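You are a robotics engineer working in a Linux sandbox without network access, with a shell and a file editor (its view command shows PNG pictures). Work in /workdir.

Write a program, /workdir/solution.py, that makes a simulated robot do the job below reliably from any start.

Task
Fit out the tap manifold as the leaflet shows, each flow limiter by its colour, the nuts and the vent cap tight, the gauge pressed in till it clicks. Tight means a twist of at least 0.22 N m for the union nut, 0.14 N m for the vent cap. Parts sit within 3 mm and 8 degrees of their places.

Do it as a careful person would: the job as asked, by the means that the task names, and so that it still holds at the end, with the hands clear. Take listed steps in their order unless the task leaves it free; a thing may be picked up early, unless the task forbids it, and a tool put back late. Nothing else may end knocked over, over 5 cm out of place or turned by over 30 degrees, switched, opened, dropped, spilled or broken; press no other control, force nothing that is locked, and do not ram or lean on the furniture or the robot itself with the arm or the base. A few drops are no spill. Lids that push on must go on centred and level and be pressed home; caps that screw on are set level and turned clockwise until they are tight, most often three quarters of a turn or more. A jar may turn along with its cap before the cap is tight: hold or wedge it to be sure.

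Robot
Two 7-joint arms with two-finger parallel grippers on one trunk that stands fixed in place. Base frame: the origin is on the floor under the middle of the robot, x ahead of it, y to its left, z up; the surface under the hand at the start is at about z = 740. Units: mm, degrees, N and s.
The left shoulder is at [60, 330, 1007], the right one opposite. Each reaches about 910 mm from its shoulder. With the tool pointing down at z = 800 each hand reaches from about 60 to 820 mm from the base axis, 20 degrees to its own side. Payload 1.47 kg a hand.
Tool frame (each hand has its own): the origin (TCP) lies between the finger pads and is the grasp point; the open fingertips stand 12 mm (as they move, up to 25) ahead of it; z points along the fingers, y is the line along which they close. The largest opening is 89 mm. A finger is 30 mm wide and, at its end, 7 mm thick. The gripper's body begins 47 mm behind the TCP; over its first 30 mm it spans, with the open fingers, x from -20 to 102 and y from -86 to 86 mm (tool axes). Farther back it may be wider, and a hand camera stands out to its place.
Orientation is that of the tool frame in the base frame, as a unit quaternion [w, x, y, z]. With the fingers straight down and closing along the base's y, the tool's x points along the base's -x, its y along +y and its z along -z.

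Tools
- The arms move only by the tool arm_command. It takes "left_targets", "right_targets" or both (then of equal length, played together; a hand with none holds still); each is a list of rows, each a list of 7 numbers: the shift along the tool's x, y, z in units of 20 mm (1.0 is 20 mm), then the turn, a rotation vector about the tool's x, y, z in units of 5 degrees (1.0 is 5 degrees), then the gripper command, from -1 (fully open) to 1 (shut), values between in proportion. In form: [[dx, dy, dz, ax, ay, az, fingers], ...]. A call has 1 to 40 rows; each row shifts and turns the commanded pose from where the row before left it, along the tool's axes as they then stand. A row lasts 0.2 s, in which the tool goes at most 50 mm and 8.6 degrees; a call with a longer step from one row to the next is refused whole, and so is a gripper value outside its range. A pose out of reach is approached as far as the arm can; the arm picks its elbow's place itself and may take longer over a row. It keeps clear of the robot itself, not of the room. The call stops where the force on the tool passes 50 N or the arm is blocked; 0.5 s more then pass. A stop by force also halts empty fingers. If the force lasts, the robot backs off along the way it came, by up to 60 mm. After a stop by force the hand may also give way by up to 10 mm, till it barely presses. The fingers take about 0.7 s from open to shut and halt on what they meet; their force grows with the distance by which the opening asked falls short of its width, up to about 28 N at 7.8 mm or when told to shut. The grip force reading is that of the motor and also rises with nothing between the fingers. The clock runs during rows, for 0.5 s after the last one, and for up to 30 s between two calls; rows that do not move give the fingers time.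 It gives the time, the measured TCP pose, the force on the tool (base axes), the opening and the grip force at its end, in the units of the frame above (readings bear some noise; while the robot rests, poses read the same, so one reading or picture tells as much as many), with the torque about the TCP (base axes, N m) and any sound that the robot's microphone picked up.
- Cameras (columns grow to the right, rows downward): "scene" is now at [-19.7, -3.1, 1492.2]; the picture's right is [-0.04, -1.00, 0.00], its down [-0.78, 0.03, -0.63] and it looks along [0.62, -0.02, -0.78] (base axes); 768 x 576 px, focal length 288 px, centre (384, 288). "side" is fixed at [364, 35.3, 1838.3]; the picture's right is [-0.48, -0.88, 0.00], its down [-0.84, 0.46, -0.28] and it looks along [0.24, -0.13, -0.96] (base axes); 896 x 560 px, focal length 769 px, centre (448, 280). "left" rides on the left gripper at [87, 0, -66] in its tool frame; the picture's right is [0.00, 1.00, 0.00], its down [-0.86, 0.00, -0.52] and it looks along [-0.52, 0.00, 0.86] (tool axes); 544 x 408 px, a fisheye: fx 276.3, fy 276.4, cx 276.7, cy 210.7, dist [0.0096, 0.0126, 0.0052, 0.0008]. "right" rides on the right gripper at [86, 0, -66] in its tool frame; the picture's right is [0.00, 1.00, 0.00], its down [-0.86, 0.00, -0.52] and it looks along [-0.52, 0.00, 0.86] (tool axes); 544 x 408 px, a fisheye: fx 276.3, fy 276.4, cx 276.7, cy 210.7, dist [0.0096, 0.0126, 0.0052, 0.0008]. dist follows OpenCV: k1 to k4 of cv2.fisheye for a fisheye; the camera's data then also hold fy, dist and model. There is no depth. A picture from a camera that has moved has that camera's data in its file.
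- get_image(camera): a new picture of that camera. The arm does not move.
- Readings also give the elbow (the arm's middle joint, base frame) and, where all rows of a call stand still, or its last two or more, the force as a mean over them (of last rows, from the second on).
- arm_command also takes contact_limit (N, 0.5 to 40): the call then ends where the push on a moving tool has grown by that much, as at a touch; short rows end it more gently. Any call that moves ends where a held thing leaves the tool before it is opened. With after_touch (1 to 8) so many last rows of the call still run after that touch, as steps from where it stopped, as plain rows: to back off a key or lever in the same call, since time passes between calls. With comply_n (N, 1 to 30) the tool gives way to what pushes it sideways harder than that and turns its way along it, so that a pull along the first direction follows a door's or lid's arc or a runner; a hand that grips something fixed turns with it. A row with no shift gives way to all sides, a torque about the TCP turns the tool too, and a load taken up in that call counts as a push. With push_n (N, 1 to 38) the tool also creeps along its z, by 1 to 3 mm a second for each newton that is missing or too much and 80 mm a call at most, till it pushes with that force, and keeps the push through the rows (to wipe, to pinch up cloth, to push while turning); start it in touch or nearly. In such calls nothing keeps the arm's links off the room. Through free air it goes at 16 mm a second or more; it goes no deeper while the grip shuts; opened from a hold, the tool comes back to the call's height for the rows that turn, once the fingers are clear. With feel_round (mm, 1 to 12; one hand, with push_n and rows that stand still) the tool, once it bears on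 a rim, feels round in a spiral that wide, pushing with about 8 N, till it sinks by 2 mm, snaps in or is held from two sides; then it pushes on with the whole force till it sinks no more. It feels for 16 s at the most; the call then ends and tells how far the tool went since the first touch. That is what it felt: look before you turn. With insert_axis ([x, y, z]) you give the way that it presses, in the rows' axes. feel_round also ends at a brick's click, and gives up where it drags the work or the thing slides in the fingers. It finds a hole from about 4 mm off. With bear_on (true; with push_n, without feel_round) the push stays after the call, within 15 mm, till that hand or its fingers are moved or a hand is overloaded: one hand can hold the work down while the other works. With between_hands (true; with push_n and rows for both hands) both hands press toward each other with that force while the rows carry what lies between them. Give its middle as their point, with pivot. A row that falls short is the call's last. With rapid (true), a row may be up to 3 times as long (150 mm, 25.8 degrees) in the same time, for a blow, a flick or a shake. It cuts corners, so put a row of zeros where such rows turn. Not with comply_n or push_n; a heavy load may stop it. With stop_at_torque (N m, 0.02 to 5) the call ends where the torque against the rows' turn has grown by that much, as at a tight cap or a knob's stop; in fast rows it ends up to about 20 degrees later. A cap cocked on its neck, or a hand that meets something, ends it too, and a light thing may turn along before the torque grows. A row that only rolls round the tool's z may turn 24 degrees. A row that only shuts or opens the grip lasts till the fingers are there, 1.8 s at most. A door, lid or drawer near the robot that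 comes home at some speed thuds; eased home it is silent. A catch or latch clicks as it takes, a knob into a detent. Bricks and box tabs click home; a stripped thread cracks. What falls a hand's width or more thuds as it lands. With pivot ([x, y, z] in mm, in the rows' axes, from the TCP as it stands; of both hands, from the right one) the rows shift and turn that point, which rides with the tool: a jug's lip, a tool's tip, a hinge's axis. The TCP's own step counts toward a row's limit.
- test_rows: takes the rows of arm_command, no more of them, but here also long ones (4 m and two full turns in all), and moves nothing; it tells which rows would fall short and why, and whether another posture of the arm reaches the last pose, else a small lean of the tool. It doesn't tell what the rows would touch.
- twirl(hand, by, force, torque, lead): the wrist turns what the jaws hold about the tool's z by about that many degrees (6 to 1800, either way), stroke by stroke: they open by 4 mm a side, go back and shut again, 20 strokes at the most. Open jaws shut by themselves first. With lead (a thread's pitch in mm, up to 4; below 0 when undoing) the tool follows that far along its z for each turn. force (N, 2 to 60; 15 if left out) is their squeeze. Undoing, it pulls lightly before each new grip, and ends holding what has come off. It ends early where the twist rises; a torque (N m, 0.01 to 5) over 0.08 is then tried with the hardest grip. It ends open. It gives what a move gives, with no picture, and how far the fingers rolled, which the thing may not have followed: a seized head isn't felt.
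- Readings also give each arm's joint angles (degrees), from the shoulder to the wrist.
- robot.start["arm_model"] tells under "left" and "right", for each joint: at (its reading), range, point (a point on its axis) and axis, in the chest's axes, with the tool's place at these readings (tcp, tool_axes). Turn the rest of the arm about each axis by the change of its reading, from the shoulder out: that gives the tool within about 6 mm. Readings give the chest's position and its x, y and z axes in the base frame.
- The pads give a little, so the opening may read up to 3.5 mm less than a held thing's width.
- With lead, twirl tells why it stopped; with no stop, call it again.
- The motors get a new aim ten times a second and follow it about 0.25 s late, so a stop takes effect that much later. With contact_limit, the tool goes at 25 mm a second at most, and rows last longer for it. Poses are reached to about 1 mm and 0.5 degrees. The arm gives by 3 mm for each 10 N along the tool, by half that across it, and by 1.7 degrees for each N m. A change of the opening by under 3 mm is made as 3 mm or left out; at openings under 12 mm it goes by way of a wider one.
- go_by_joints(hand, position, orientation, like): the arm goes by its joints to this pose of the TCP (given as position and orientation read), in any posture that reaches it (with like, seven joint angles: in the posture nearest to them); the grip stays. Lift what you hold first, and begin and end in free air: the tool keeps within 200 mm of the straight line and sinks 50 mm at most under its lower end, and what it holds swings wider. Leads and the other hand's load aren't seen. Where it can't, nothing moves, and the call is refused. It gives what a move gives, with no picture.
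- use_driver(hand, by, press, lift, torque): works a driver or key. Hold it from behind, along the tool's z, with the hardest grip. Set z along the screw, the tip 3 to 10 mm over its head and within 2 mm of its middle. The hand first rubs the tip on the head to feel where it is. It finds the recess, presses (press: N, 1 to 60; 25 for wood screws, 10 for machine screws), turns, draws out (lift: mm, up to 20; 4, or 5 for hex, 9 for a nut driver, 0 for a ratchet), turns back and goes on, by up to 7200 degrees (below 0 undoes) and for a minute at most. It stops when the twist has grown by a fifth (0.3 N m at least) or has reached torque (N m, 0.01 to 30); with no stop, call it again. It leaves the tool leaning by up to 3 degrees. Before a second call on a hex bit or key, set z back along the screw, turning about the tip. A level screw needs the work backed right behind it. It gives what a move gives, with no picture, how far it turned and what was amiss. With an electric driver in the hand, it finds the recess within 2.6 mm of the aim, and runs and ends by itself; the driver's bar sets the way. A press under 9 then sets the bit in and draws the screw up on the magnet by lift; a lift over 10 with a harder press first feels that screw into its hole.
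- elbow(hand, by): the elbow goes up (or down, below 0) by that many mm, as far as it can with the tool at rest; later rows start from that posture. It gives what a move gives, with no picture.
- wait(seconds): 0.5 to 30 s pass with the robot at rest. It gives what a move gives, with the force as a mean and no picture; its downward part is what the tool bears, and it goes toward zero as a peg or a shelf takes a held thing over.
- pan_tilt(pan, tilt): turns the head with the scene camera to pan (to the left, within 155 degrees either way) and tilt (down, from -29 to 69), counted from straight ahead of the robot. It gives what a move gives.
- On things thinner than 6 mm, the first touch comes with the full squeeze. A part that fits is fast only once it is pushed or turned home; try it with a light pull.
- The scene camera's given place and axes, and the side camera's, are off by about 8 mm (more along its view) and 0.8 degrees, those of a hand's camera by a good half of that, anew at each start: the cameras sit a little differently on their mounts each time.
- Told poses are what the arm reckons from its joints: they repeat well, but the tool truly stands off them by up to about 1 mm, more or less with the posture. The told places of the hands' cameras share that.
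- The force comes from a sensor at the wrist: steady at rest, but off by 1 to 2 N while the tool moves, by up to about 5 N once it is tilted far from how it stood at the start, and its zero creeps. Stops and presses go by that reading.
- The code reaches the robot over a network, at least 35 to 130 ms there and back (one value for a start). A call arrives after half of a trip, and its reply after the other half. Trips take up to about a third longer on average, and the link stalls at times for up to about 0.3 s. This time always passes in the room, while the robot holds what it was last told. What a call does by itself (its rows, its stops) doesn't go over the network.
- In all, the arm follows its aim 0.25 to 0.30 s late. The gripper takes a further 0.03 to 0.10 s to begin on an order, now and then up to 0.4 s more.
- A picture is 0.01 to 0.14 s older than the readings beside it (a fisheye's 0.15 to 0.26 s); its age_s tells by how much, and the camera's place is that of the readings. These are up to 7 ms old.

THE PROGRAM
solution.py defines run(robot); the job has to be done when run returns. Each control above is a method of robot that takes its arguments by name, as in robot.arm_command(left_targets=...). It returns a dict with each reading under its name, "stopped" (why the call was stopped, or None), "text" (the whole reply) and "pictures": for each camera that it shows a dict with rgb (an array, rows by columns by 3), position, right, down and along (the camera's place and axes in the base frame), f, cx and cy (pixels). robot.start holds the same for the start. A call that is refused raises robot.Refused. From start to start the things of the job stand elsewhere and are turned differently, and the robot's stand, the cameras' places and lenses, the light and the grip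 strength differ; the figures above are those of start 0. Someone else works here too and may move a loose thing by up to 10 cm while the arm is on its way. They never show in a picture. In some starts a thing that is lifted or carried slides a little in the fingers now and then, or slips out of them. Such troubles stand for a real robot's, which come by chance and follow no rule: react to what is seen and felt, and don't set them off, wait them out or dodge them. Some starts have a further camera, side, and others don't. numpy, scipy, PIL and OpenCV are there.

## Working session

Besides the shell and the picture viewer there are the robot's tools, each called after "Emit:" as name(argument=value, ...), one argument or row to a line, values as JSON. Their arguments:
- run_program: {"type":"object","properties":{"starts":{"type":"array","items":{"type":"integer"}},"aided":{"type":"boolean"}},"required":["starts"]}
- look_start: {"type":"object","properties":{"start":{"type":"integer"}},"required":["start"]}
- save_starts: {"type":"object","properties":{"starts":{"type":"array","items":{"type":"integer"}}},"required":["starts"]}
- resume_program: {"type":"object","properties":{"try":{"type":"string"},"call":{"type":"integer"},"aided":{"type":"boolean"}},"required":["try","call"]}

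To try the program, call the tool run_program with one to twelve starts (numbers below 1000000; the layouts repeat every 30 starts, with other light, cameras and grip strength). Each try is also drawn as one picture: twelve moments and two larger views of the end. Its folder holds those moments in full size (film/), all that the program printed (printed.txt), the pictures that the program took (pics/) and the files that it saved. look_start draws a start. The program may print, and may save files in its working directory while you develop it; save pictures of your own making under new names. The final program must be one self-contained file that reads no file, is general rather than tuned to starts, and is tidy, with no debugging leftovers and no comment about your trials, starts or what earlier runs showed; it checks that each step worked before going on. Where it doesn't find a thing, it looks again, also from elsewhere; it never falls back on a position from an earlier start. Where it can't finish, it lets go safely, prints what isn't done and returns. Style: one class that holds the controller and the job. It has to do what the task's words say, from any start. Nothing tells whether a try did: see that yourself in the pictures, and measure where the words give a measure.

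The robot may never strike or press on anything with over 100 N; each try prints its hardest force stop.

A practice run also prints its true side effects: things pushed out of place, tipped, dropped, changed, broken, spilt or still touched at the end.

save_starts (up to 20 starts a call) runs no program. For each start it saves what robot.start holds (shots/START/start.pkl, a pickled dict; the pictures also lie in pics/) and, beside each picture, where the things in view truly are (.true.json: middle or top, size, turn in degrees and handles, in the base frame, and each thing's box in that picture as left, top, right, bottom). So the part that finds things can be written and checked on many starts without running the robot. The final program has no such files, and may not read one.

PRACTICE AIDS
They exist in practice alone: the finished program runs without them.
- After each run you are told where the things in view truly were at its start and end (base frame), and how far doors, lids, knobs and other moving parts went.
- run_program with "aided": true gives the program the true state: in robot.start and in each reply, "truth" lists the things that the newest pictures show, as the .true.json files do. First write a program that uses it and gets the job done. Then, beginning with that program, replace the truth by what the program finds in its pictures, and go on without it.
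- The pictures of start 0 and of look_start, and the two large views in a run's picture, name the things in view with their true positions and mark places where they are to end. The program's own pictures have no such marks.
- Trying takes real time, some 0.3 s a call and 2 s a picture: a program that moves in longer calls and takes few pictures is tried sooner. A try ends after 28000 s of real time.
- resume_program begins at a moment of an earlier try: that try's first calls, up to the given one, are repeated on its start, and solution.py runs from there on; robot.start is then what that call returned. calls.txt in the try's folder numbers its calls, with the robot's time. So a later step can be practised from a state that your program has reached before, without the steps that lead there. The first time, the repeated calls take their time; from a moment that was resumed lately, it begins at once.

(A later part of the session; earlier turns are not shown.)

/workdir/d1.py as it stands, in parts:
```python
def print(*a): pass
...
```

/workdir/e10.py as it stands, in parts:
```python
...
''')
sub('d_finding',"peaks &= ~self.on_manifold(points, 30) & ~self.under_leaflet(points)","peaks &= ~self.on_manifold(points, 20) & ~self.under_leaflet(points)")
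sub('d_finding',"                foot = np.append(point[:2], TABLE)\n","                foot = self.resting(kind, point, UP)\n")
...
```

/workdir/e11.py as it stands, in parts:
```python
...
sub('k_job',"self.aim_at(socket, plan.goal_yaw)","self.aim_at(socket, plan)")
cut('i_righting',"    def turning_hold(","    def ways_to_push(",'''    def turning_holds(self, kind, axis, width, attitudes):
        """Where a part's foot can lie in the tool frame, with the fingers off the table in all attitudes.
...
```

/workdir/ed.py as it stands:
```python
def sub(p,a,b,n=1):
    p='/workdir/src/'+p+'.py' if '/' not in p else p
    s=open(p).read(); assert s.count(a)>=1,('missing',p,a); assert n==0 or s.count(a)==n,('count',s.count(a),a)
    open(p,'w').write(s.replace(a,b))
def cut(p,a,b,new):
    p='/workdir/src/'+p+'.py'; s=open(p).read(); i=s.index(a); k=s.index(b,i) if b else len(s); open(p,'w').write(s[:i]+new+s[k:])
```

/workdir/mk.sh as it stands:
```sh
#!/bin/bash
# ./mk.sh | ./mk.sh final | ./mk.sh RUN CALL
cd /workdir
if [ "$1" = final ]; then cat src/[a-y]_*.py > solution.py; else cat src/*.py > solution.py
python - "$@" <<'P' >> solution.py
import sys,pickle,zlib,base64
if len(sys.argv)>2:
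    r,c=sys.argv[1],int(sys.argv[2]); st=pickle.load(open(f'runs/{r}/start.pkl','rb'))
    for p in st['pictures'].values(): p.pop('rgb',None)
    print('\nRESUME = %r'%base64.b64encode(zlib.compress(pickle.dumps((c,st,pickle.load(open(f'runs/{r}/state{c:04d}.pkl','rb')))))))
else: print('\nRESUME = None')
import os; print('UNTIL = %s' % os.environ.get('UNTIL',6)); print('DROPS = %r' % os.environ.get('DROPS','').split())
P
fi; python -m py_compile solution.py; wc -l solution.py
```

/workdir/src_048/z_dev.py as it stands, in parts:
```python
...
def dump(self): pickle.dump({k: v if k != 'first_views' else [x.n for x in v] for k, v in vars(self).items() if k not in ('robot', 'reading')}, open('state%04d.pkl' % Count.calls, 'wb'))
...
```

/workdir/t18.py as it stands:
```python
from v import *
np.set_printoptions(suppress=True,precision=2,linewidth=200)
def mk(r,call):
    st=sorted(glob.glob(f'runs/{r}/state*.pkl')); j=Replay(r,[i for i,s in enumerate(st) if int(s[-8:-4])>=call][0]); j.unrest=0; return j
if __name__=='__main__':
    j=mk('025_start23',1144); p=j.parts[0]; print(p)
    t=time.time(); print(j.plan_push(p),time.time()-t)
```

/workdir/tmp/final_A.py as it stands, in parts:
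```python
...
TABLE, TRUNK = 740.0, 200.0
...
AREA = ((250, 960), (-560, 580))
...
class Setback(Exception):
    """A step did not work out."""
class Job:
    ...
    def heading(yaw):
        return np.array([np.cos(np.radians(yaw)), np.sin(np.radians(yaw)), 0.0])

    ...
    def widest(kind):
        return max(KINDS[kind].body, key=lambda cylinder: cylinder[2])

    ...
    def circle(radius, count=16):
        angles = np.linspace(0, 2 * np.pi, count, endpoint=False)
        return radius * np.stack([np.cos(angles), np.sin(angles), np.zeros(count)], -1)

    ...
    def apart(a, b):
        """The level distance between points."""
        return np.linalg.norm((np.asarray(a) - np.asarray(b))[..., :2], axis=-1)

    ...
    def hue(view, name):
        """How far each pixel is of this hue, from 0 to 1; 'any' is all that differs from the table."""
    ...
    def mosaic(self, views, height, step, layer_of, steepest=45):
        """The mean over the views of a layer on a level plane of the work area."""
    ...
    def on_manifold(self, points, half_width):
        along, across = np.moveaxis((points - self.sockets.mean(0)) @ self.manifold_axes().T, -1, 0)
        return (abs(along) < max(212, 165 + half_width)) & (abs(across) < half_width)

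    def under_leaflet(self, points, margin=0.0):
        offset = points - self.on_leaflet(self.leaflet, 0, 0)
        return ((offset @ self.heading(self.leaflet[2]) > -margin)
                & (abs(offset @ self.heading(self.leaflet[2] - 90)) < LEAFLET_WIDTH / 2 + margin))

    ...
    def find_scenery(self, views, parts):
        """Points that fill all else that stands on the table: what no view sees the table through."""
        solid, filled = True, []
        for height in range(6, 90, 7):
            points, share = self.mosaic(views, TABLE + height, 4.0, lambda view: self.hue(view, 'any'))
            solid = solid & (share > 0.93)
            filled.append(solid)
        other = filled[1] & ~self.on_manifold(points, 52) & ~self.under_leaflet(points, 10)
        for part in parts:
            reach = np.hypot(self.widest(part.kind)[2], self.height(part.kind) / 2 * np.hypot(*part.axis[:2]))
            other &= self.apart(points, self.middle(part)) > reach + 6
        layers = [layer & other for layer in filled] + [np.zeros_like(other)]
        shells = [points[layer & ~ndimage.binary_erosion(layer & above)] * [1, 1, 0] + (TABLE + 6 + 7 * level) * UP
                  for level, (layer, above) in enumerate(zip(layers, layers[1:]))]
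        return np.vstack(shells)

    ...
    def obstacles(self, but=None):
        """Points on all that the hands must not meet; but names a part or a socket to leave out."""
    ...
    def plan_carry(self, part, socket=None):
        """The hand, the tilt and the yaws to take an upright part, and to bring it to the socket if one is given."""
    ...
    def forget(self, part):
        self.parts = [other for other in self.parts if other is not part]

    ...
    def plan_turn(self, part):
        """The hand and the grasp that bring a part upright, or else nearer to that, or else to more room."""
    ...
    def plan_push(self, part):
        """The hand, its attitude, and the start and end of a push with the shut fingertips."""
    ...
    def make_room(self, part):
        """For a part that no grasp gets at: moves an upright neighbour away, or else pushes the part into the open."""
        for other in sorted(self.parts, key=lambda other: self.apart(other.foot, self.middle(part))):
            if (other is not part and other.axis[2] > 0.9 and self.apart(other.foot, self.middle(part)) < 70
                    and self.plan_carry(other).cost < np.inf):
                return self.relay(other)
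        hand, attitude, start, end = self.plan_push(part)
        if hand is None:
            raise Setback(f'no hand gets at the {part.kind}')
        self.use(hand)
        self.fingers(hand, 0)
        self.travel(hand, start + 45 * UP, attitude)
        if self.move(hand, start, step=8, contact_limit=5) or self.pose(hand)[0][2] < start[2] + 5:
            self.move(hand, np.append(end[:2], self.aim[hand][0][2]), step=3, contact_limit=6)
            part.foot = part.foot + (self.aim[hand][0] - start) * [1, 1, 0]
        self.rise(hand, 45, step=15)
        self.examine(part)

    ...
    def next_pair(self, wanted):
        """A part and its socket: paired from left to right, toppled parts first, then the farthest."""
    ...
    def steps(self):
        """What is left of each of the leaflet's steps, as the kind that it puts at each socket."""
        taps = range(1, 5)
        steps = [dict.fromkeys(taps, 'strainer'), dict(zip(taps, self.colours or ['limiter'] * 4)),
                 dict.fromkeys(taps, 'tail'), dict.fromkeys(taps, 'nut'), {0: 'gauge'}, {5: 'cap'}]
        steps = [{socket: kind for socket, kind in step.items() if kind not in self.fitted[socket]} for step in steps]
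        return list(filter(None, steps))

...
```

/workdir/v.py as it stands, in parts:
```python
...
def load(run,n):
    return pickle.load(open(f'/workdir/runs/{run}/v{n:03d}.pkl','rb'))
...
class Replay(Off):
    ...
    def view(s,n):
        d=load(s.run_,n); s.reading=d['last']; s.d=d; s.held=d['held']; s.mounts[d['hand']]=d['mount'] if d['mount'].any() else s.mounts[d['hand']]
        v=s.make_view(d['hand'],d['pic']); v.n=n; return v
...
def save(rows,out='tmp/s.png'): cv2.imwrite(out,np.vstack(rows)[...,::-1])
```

View /workdir/tmp/s.png

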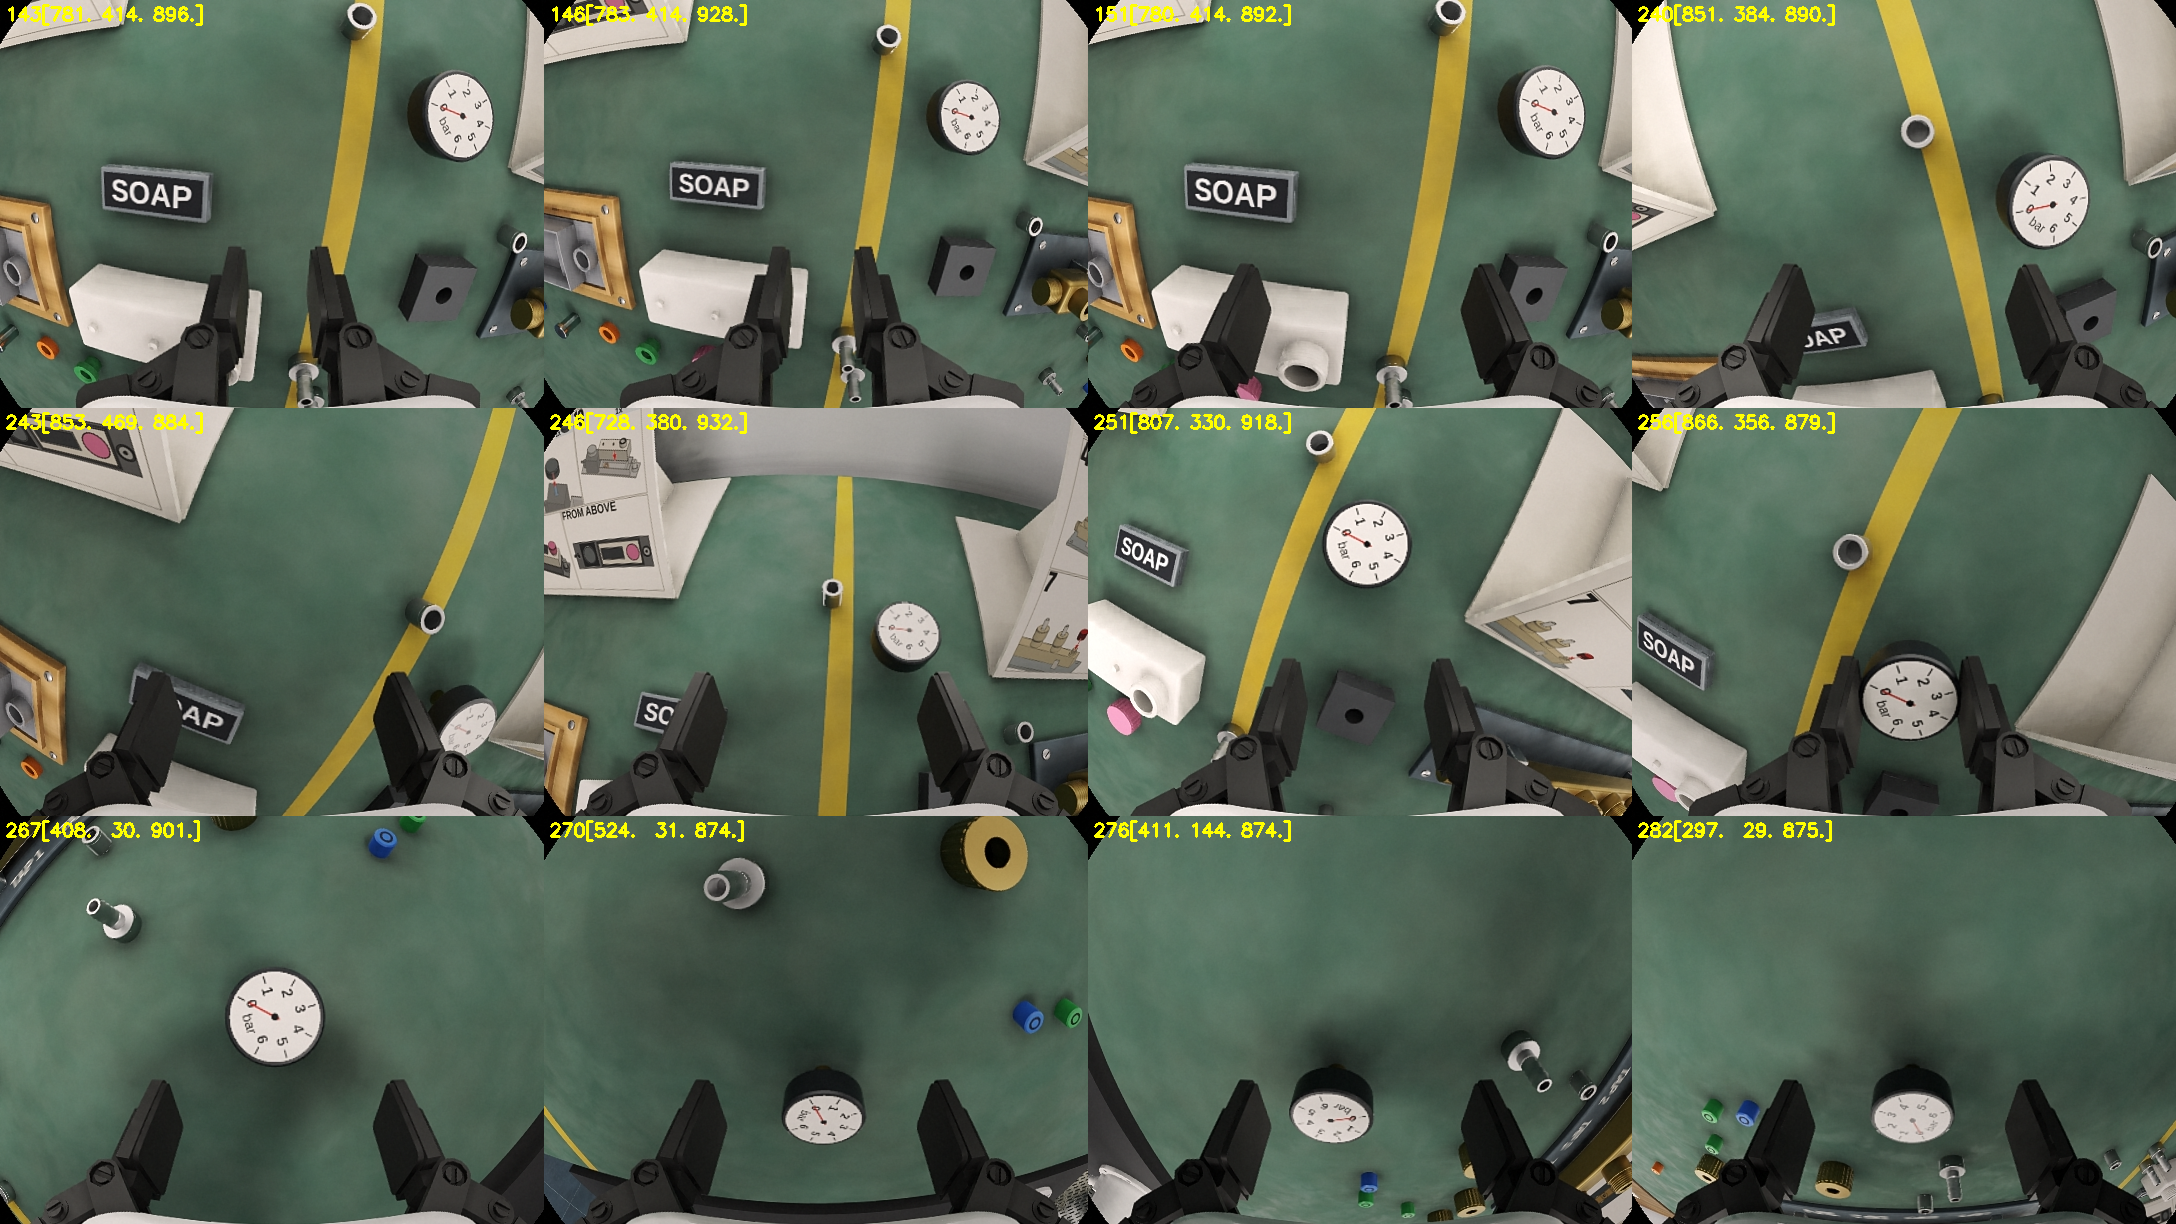

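```bash
cd /workdir && cat > t27.py <<'P'
from t18 import *
ims=[]
for r in sys.argv[1:]:
    j=mk(r,0); views=[j.view(n) for n in range(34)]
    pts,rgb=None,[]
    for c in range(3):
        pts,l=j.mosaic(views,TABLE,2.0,lambda v:v.lens['rgb'][...,c].astype(np.float32)); rgb.append(l)
    im=np.dstack(rgb).astype(np.uint8); im2=im.copy()
    S=j.find_scenery(views,j.parts)
    for s in S[np.argsort(S[:,2])]:
        h=s[2]-TABLE; cv2.circle(im2,(int((s[1]-AREA[1][0])/2),int((s[0]-AREA[0][0])/2)),1,(255,0,255) if h<15 else (255,0,0) if h<30 else (0,255,255),-1)
    _,b=j.mosaic(views,TABLE,4.0,lambda v:j.hue(v,'brass')); m=np.median(b,0); ys=np.arange(*AREA[1],4.0)
    print(r,[(int(y),round(float(x),2)) for y,x in zip(ys,m) if x>.15])
    im2=np.ascontiguousarray(im2[::-1,::-1]); cv2.putText(im2,r,(3,14),0,.5,(255,255,0),1); ims.append(im2)
while len(ims)%3: ims.append(0*ims[0])
save([np.hstack(ims[i:i+3]) for i in range(0,len(ims),3)])
P
python t27.py 049_start121 046_start50 046_start51 046_start52 046_start53 046_start54 046_start55 046_start56 046_start57 041_start42 041_start46 041_start48
```

```text
049_start121 [(360, 0.49), (364, 1.0), (368, 1.0), (372, 1.0), (376, 1.0), (380, 0.95)]
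046_start50 [(-560, 0.15), (408, 0.48), (412, 1.0), (416, 1.0), (420, 1.0), (424, 1.0), (428, 0.91)]
046_start51 [(308, 0.19), (312, 0.97), (316, 1.0), (320, 1.0), (324, 1.0), (328, 1.0), (332, 0.47)]
046_start52 [(260, 0.78), (264, 1.0), (268, 1.0), (272, 1.0), (276, 1.0), (280, 0.58)]
046_start53 [(308, 0.24), (312, 0.99), (316, 1.0), (320, 1.0), (324, 1.0), (328, 1.0), (332, 0.2)]
046_start54 [(360, 0.4), (364, 1.0), (368, 1.0), (372, 1.0), (376, 1.0), (380, 0.99)]
046_start55 [(360, 0.56), (364, 1.0), (368, 1.0), (372, 1.0), (376, 1.0), (380, 0.98)]
046_start56 [(260, 0.4), (264, 1.0), (268, 1.0), (272, 1.0), (276, 1.0), (280, 0.96)]
046_start57 [(408, 0.49), (412, 1.0), (416, 1.0), (420, 1.0), (424, 1.0), (428, 0.99)]
041_start42 [(-560, 0.28), (408, 0.41), (412, 1.0), (416, 1.0), (420, 1.0), (424, 1.0), (428, 1.0)]
041_start46 [(260, 0.41), (264, 1.0), (268, 1.0), (272, 1.0), (276, 1.0), (280, 0.98)]
041_start48 [(460, 0.98), (464, 1.0), (468, 1.0), (472, 1.0), (476, 1.0), (480, 0.45)]
```

View /workdir/tmp/s.png

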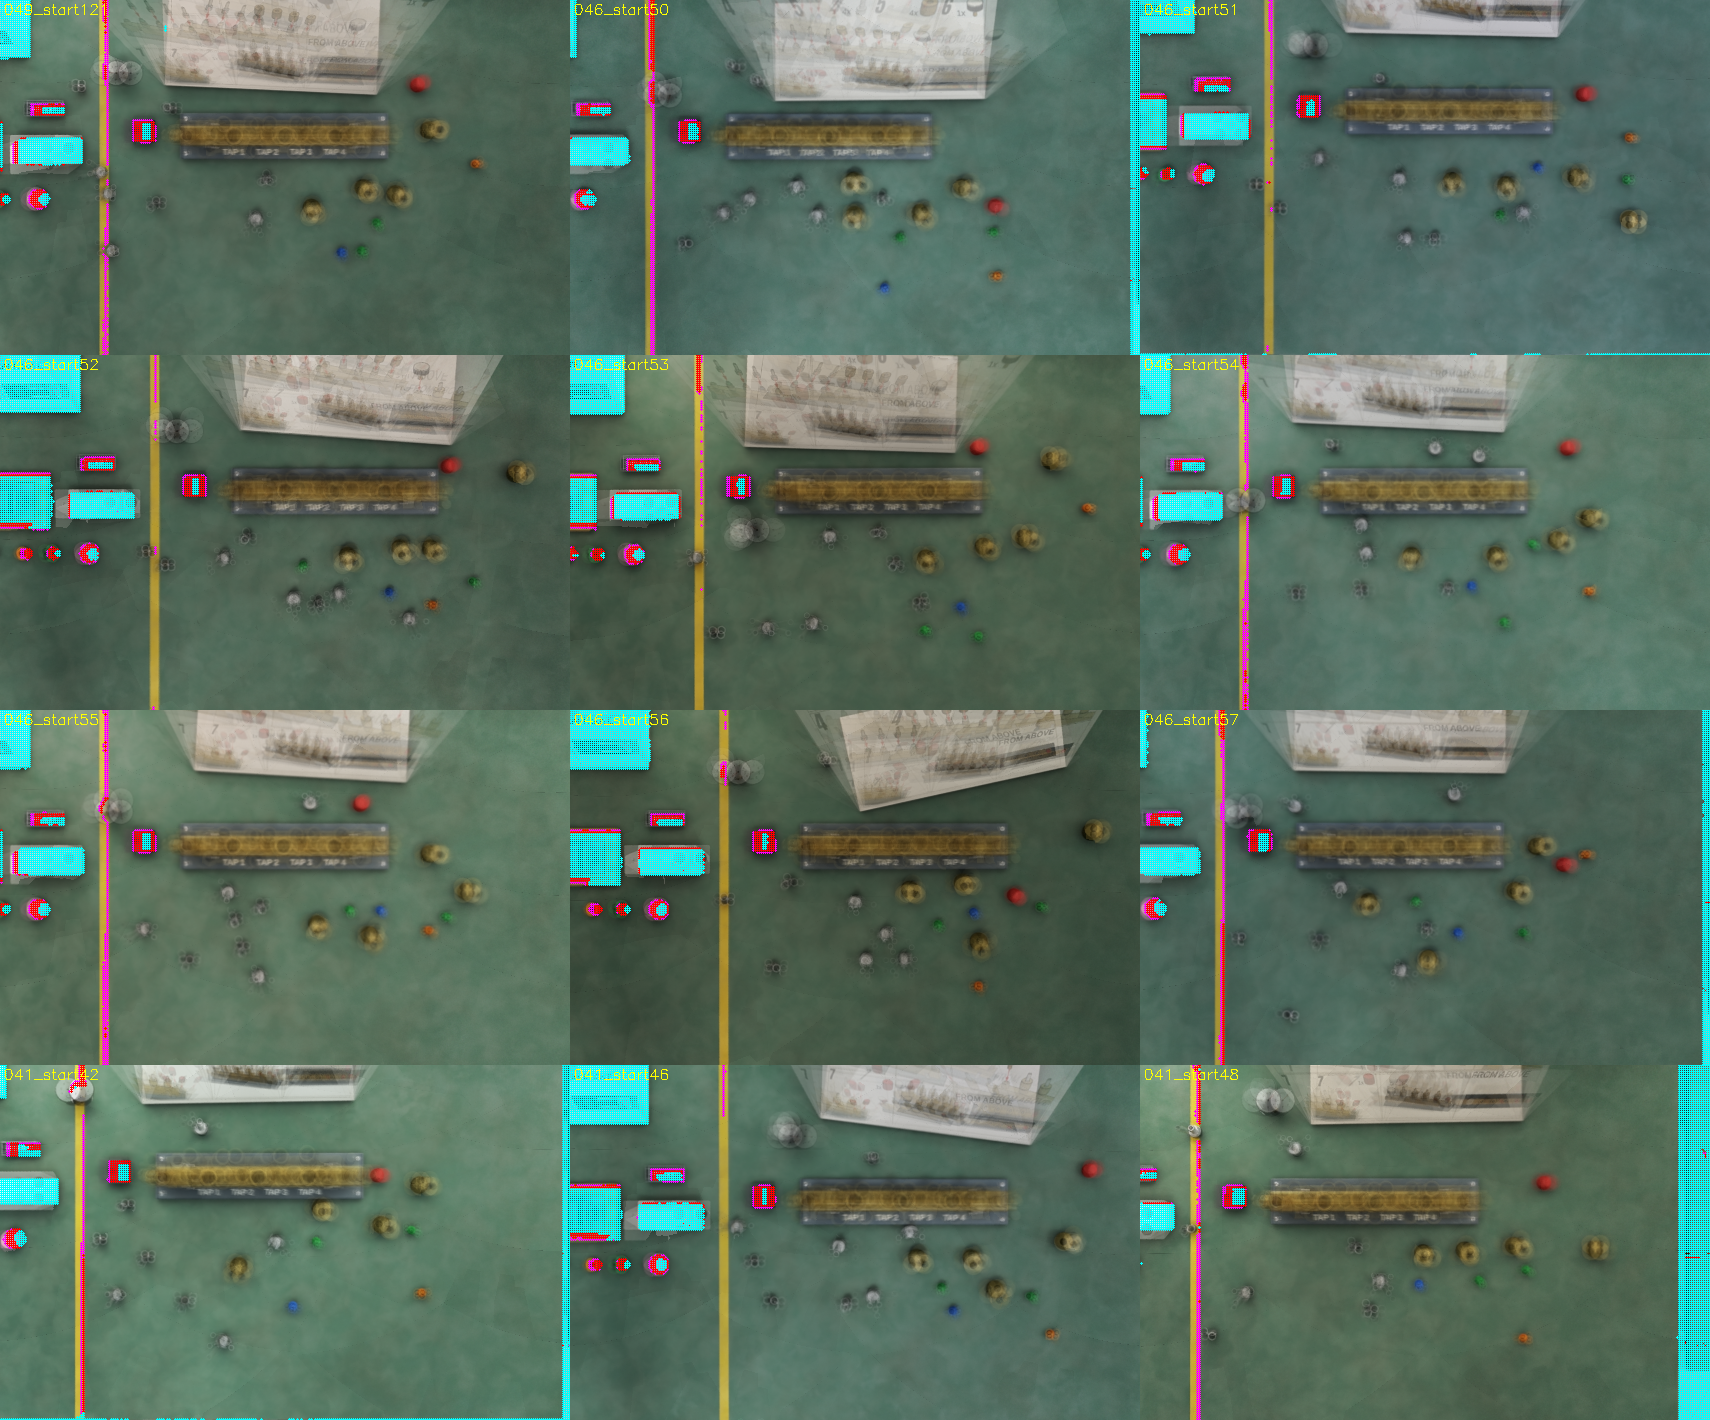

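```bash
cd /workdir && python - <<'P'
from ed import *
sub('d_finding','''        """Points that fill all else that stands on the table: what no view sees the table through."""
''','''        """Points that fill all else that stands on the table: what no view sees the table through.

        A long yellow stripe is the flat tape that marks off the next work place."""
        _, yellow = self.mosaic(views, TABLE, 4.0, lambda view: self.hue(view, 'brass'))
        tape = ndimage.binary_dilation(ndimage.uniform_filter1d(yellow, 80, axis=0) > 0.5)
''')
sub('d_finding',"other = filled[1] & ~self.on_manifold","other = filled[1] & ~tape & ~self.on_manifold")
P
cat > t28.py <<'P'
from t18 import *
import os
L={}
for r in sorted(glob.glob('runs/0[2-4]*')):
    if os.path.exists(r+'/v033.pkl') and glob.glob(r+'/state*.pkl') and int(sorted(glob.glob(r+'/state*.pkl'))[0][-8:-4])<125 and r[5:8]>='025': L[int(r.split('start')[1])%30]=r[5:]
print(len(L),[k for k in range(30) if k not in L])
out={}
for k,r in sorted(L.items()):
    j=mk(r,0); views=[j.view(n) for n in range(34)]; S=j.find_scenery(views,j.parts); out[k]=(r,S)
    mid=j.sockets.mean(0); near=S[(abs(S[:,1]-mid[1]-360)<16)]
    print(k,r,len(j.scenery),len(S),'at tape',len(near),near[:3].tolist(),flush=True)
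pickle.dump(out,open('tmp/scen.pkl','wb'))
P
python t28.py
```

```text
30 []
0 033_start30 7021 7042 at tape 0 []
1 049_start121 4277 3765 at tape 0 []
2 033_start32 4096 3432 at tape 0 []
3 032_start93 5658 5364 at tape 0 []
4 032_start94 8375 7592 at tape 0 []
5 033_start35 8064 7408 at tape 0 []
6 038_start36 4229 3656 at tape 0 []
7 038_start37 8073 7340 at tape 0 []
8 038_start38 4352 3697 at tape 0 []
9 038_start39 4323 3797 at tape 0 []
10 038_start40 9769 9049 at tape 0 []
11 038_start41 5946 5261 at tape 0 []
12 041_start42 10597 9759 at tape 12 [[250.0, 404.0, 746.0], [250.0, 404.0, 753.0], [250.0, 404.0, 760.0]]
13 041_start43 8044 7411 at tape 0 []
14 041_start44 6684 6657 at tape 0 []
15 041_start45 4175 3737 at tape 0 []
16 041_start46 6980 6678 at tape 0 []
17 041_start47 5342 5277 at tape 0 []
18 041_start48 9682 8963 at tape 0 []
19 041_start49 9921 9144 at tape 0 []
20 046_start50 8360 7646 at tape 0 []
21 046_start51 6397 6212 at tape 0 []
22 046_start52 6676 6723 at tape 0 []
23 046_start53 5418 5119 at tape 0 []
24 046_start54 4434 3788 at tape 0 []
25 046_start55 4418 3845 at tape 0 []
26 046_start56 6654 6811 at tape 0 []
27 046_start57 8074 7470 at tape 0 []
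28 033_start28 6107 5487 at tape 0 []
29 033_start29 4401 3788 at tape 0 []
```

```bash
cd /workdir && cat > t29.py <<'P'
from t18 import *
import re
np.set_printoptions(suppress=True,precision=0,linewidth=200)
rng=np.random.default_rng(int(sys.argv[1])); SC=pickle.load(open('tmp/scen.pkl','rb')); T0=time.time(); J={}
while time.time()-T0<int(sys.argv[2]):
    k=int(rng.integers(30)); r,S=SC[k]
    j=mk(r,0); j.scenery=S; j.colours=('green','orange','blue','green'); j.misses=[]
    for _ in range(int(rng.integers(18))):
        p,s=j.next_pair(j.steps()[0]); j.forget(p); j.fitted[s].append(p.kind)
    p,s=j.next_pair(j.steps()[0]); cloud=j.obstacles(but=p); f=p.foot.copy(); R=j.widest(p.kind)[2]
    for _ in range(200):
        c=f+(50+50*rng.random())*j.heading(360*rng.random())
        if not(j.on_manifold(c,46+R) or j.under_leaflet(c,R+3) or j.apart(cloud,c).min()<R+6): break
    p.foot=c; t=time.time(); pl=j.plan_carry(p,s); res='direct'
    if pl.cost>12:
        res='relay'
        if j.plan_carry(p).cost==np.inf:
            res='turn'
            if j.plan_turn(p)[1] is None:
                res='neighbour' if any(o is not p and j.apart(o.foot,c)<70 and j.plan_carry(o).cost<np.inf for o in j.parts) else 'push' if j.plan_push(p)[0] else 'FAIL'
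    print(res,k,p.kind,f[:2],c[:2],'man',j.sockets.mean(0)[:2],'leaf',j.leaflet,'near %.0f'%(j.apart(cloud,c).min()-R),'%.0fs'%(time.time()-t),flush=True)
P
(OMP_NUM_THREADS=1 python t29.py 1 500 > tmp/mc1.txt 2>&1 & OMP_NUM_THREADS=1 python t29.py 2 500 > tmp/mc2.txt 2>&1; wait); cat tmp/mc[12].txt | cut -d' ' -f1 | sort | uniq -c; cat tmp/mc[12].txt | grep -v '^direct\|^relay' | sort
```

```text
      9 FAIL
   2821 direct
      1 neighbour
      1 relay
      7 turn
FAIL 0 gauge [831. 247.] [924. 226.] man [687. -91.] leaf [817. -44.   6.] near 25 26s
FAIL 11 gauge [861. 243.] [919. 205.] man [737.  11.] leaf [802. -38.   0.] near 11 17s
FAIL 11 gauge [861. 243.] [943. 226.] man [737.  11.] leaf [802. -38.   0.] near 32 30s
FAIL 12 gauge [889. 413.] [955. 476.] man [737.  60.] leaf [880.  85.   0.] near 32 52s
FAIL 17 gauge [910. 238.] [928. 164.] man [687. -40.] leaf [ 793. -155.    8.] near 70 56s
FAIL 17 gauge [910. 238.] [990. 236.] man [687. -40.] leaf [ 793. -155.    8.] near 157 71s
FAIL 18 gauge [870. 309.] [939. 354.] man [686. 109.] leaf [841.  25.   0.] near 97 56s
FAIL 18 gauge [870. 309.] [948. 305.] man [686. 109.] leaf [841.  25.   0.] near 48 34s
FAIL 5 gauge [887. 298.] [979. 292.] man [687.  59.] leaf [760. -71.  -3.] near 45 60s
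neighbour 1 strainer [740. 233.] [813. 292.] man [687.  10.] leaf [775.  34.  -3.] near 8 4s
turn 18 gauge [870. 309.] [936. 369.] man [686. 109.] leaf [841.  25.   0.] near 112 5s
turn 20 strainer [821. 246.] [810. 189.] man [685.  61.] leaf [757. -41.   0.] near 6 2s
turn 22 blue [ 486. -199.] [ 554. -250.] man [686. -91.] leaf [ 790. -116.   -4.] near 10 4s
turn 26 strainer [579. 268.] [649. 296.] man [686. -89.] leaf [ 799. -212.   12.] near 8 1s
turn 26 strainer [852.  65.] [804.  22.] man [686. -89.] leaf [ 799. -212.   12.] near 9 2s
turn 28 gauge [852. 263.] [920. 202.] man [737.  10.] leaf [826. -56.  -4.] near 33 2s
turn 6 tail [782. 254.] [877. 258.] man [687.  10.] leaf [823.  28.   0.] near 8 1s
```

```bash
cd /workdir && python - <<'P'
from ed import *
sub('i_righting',"""        if hand is None:
            raise Setback(f'no hand gets at""","""        if hand is None:
            self.forget(part)
            raise Setback(f'no hand gets at""")
P
python - <<'P'
from t18 import *
j=mk('049_start121',0); j.scenery=pickle.load(open('tmp/scen.pkl','rb'))[1][1]
p=min(j.parts,key=lambda p:j.apart(p.foot,(781,414,0))); p.foot=np.array([851,379,740.]); print(j.plan_carry(p,1))
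P
DROPS="strainer limiter tail nut gauge cap" ./mk.sh
```

```text
namespace(cost=np.float64(0.6424452832840336), hand='left', tilt=25, yaw=np.float64(3.5447664555948797), goal_yaw=np.float64(-19.4155688740628))
1785 solution.py
```

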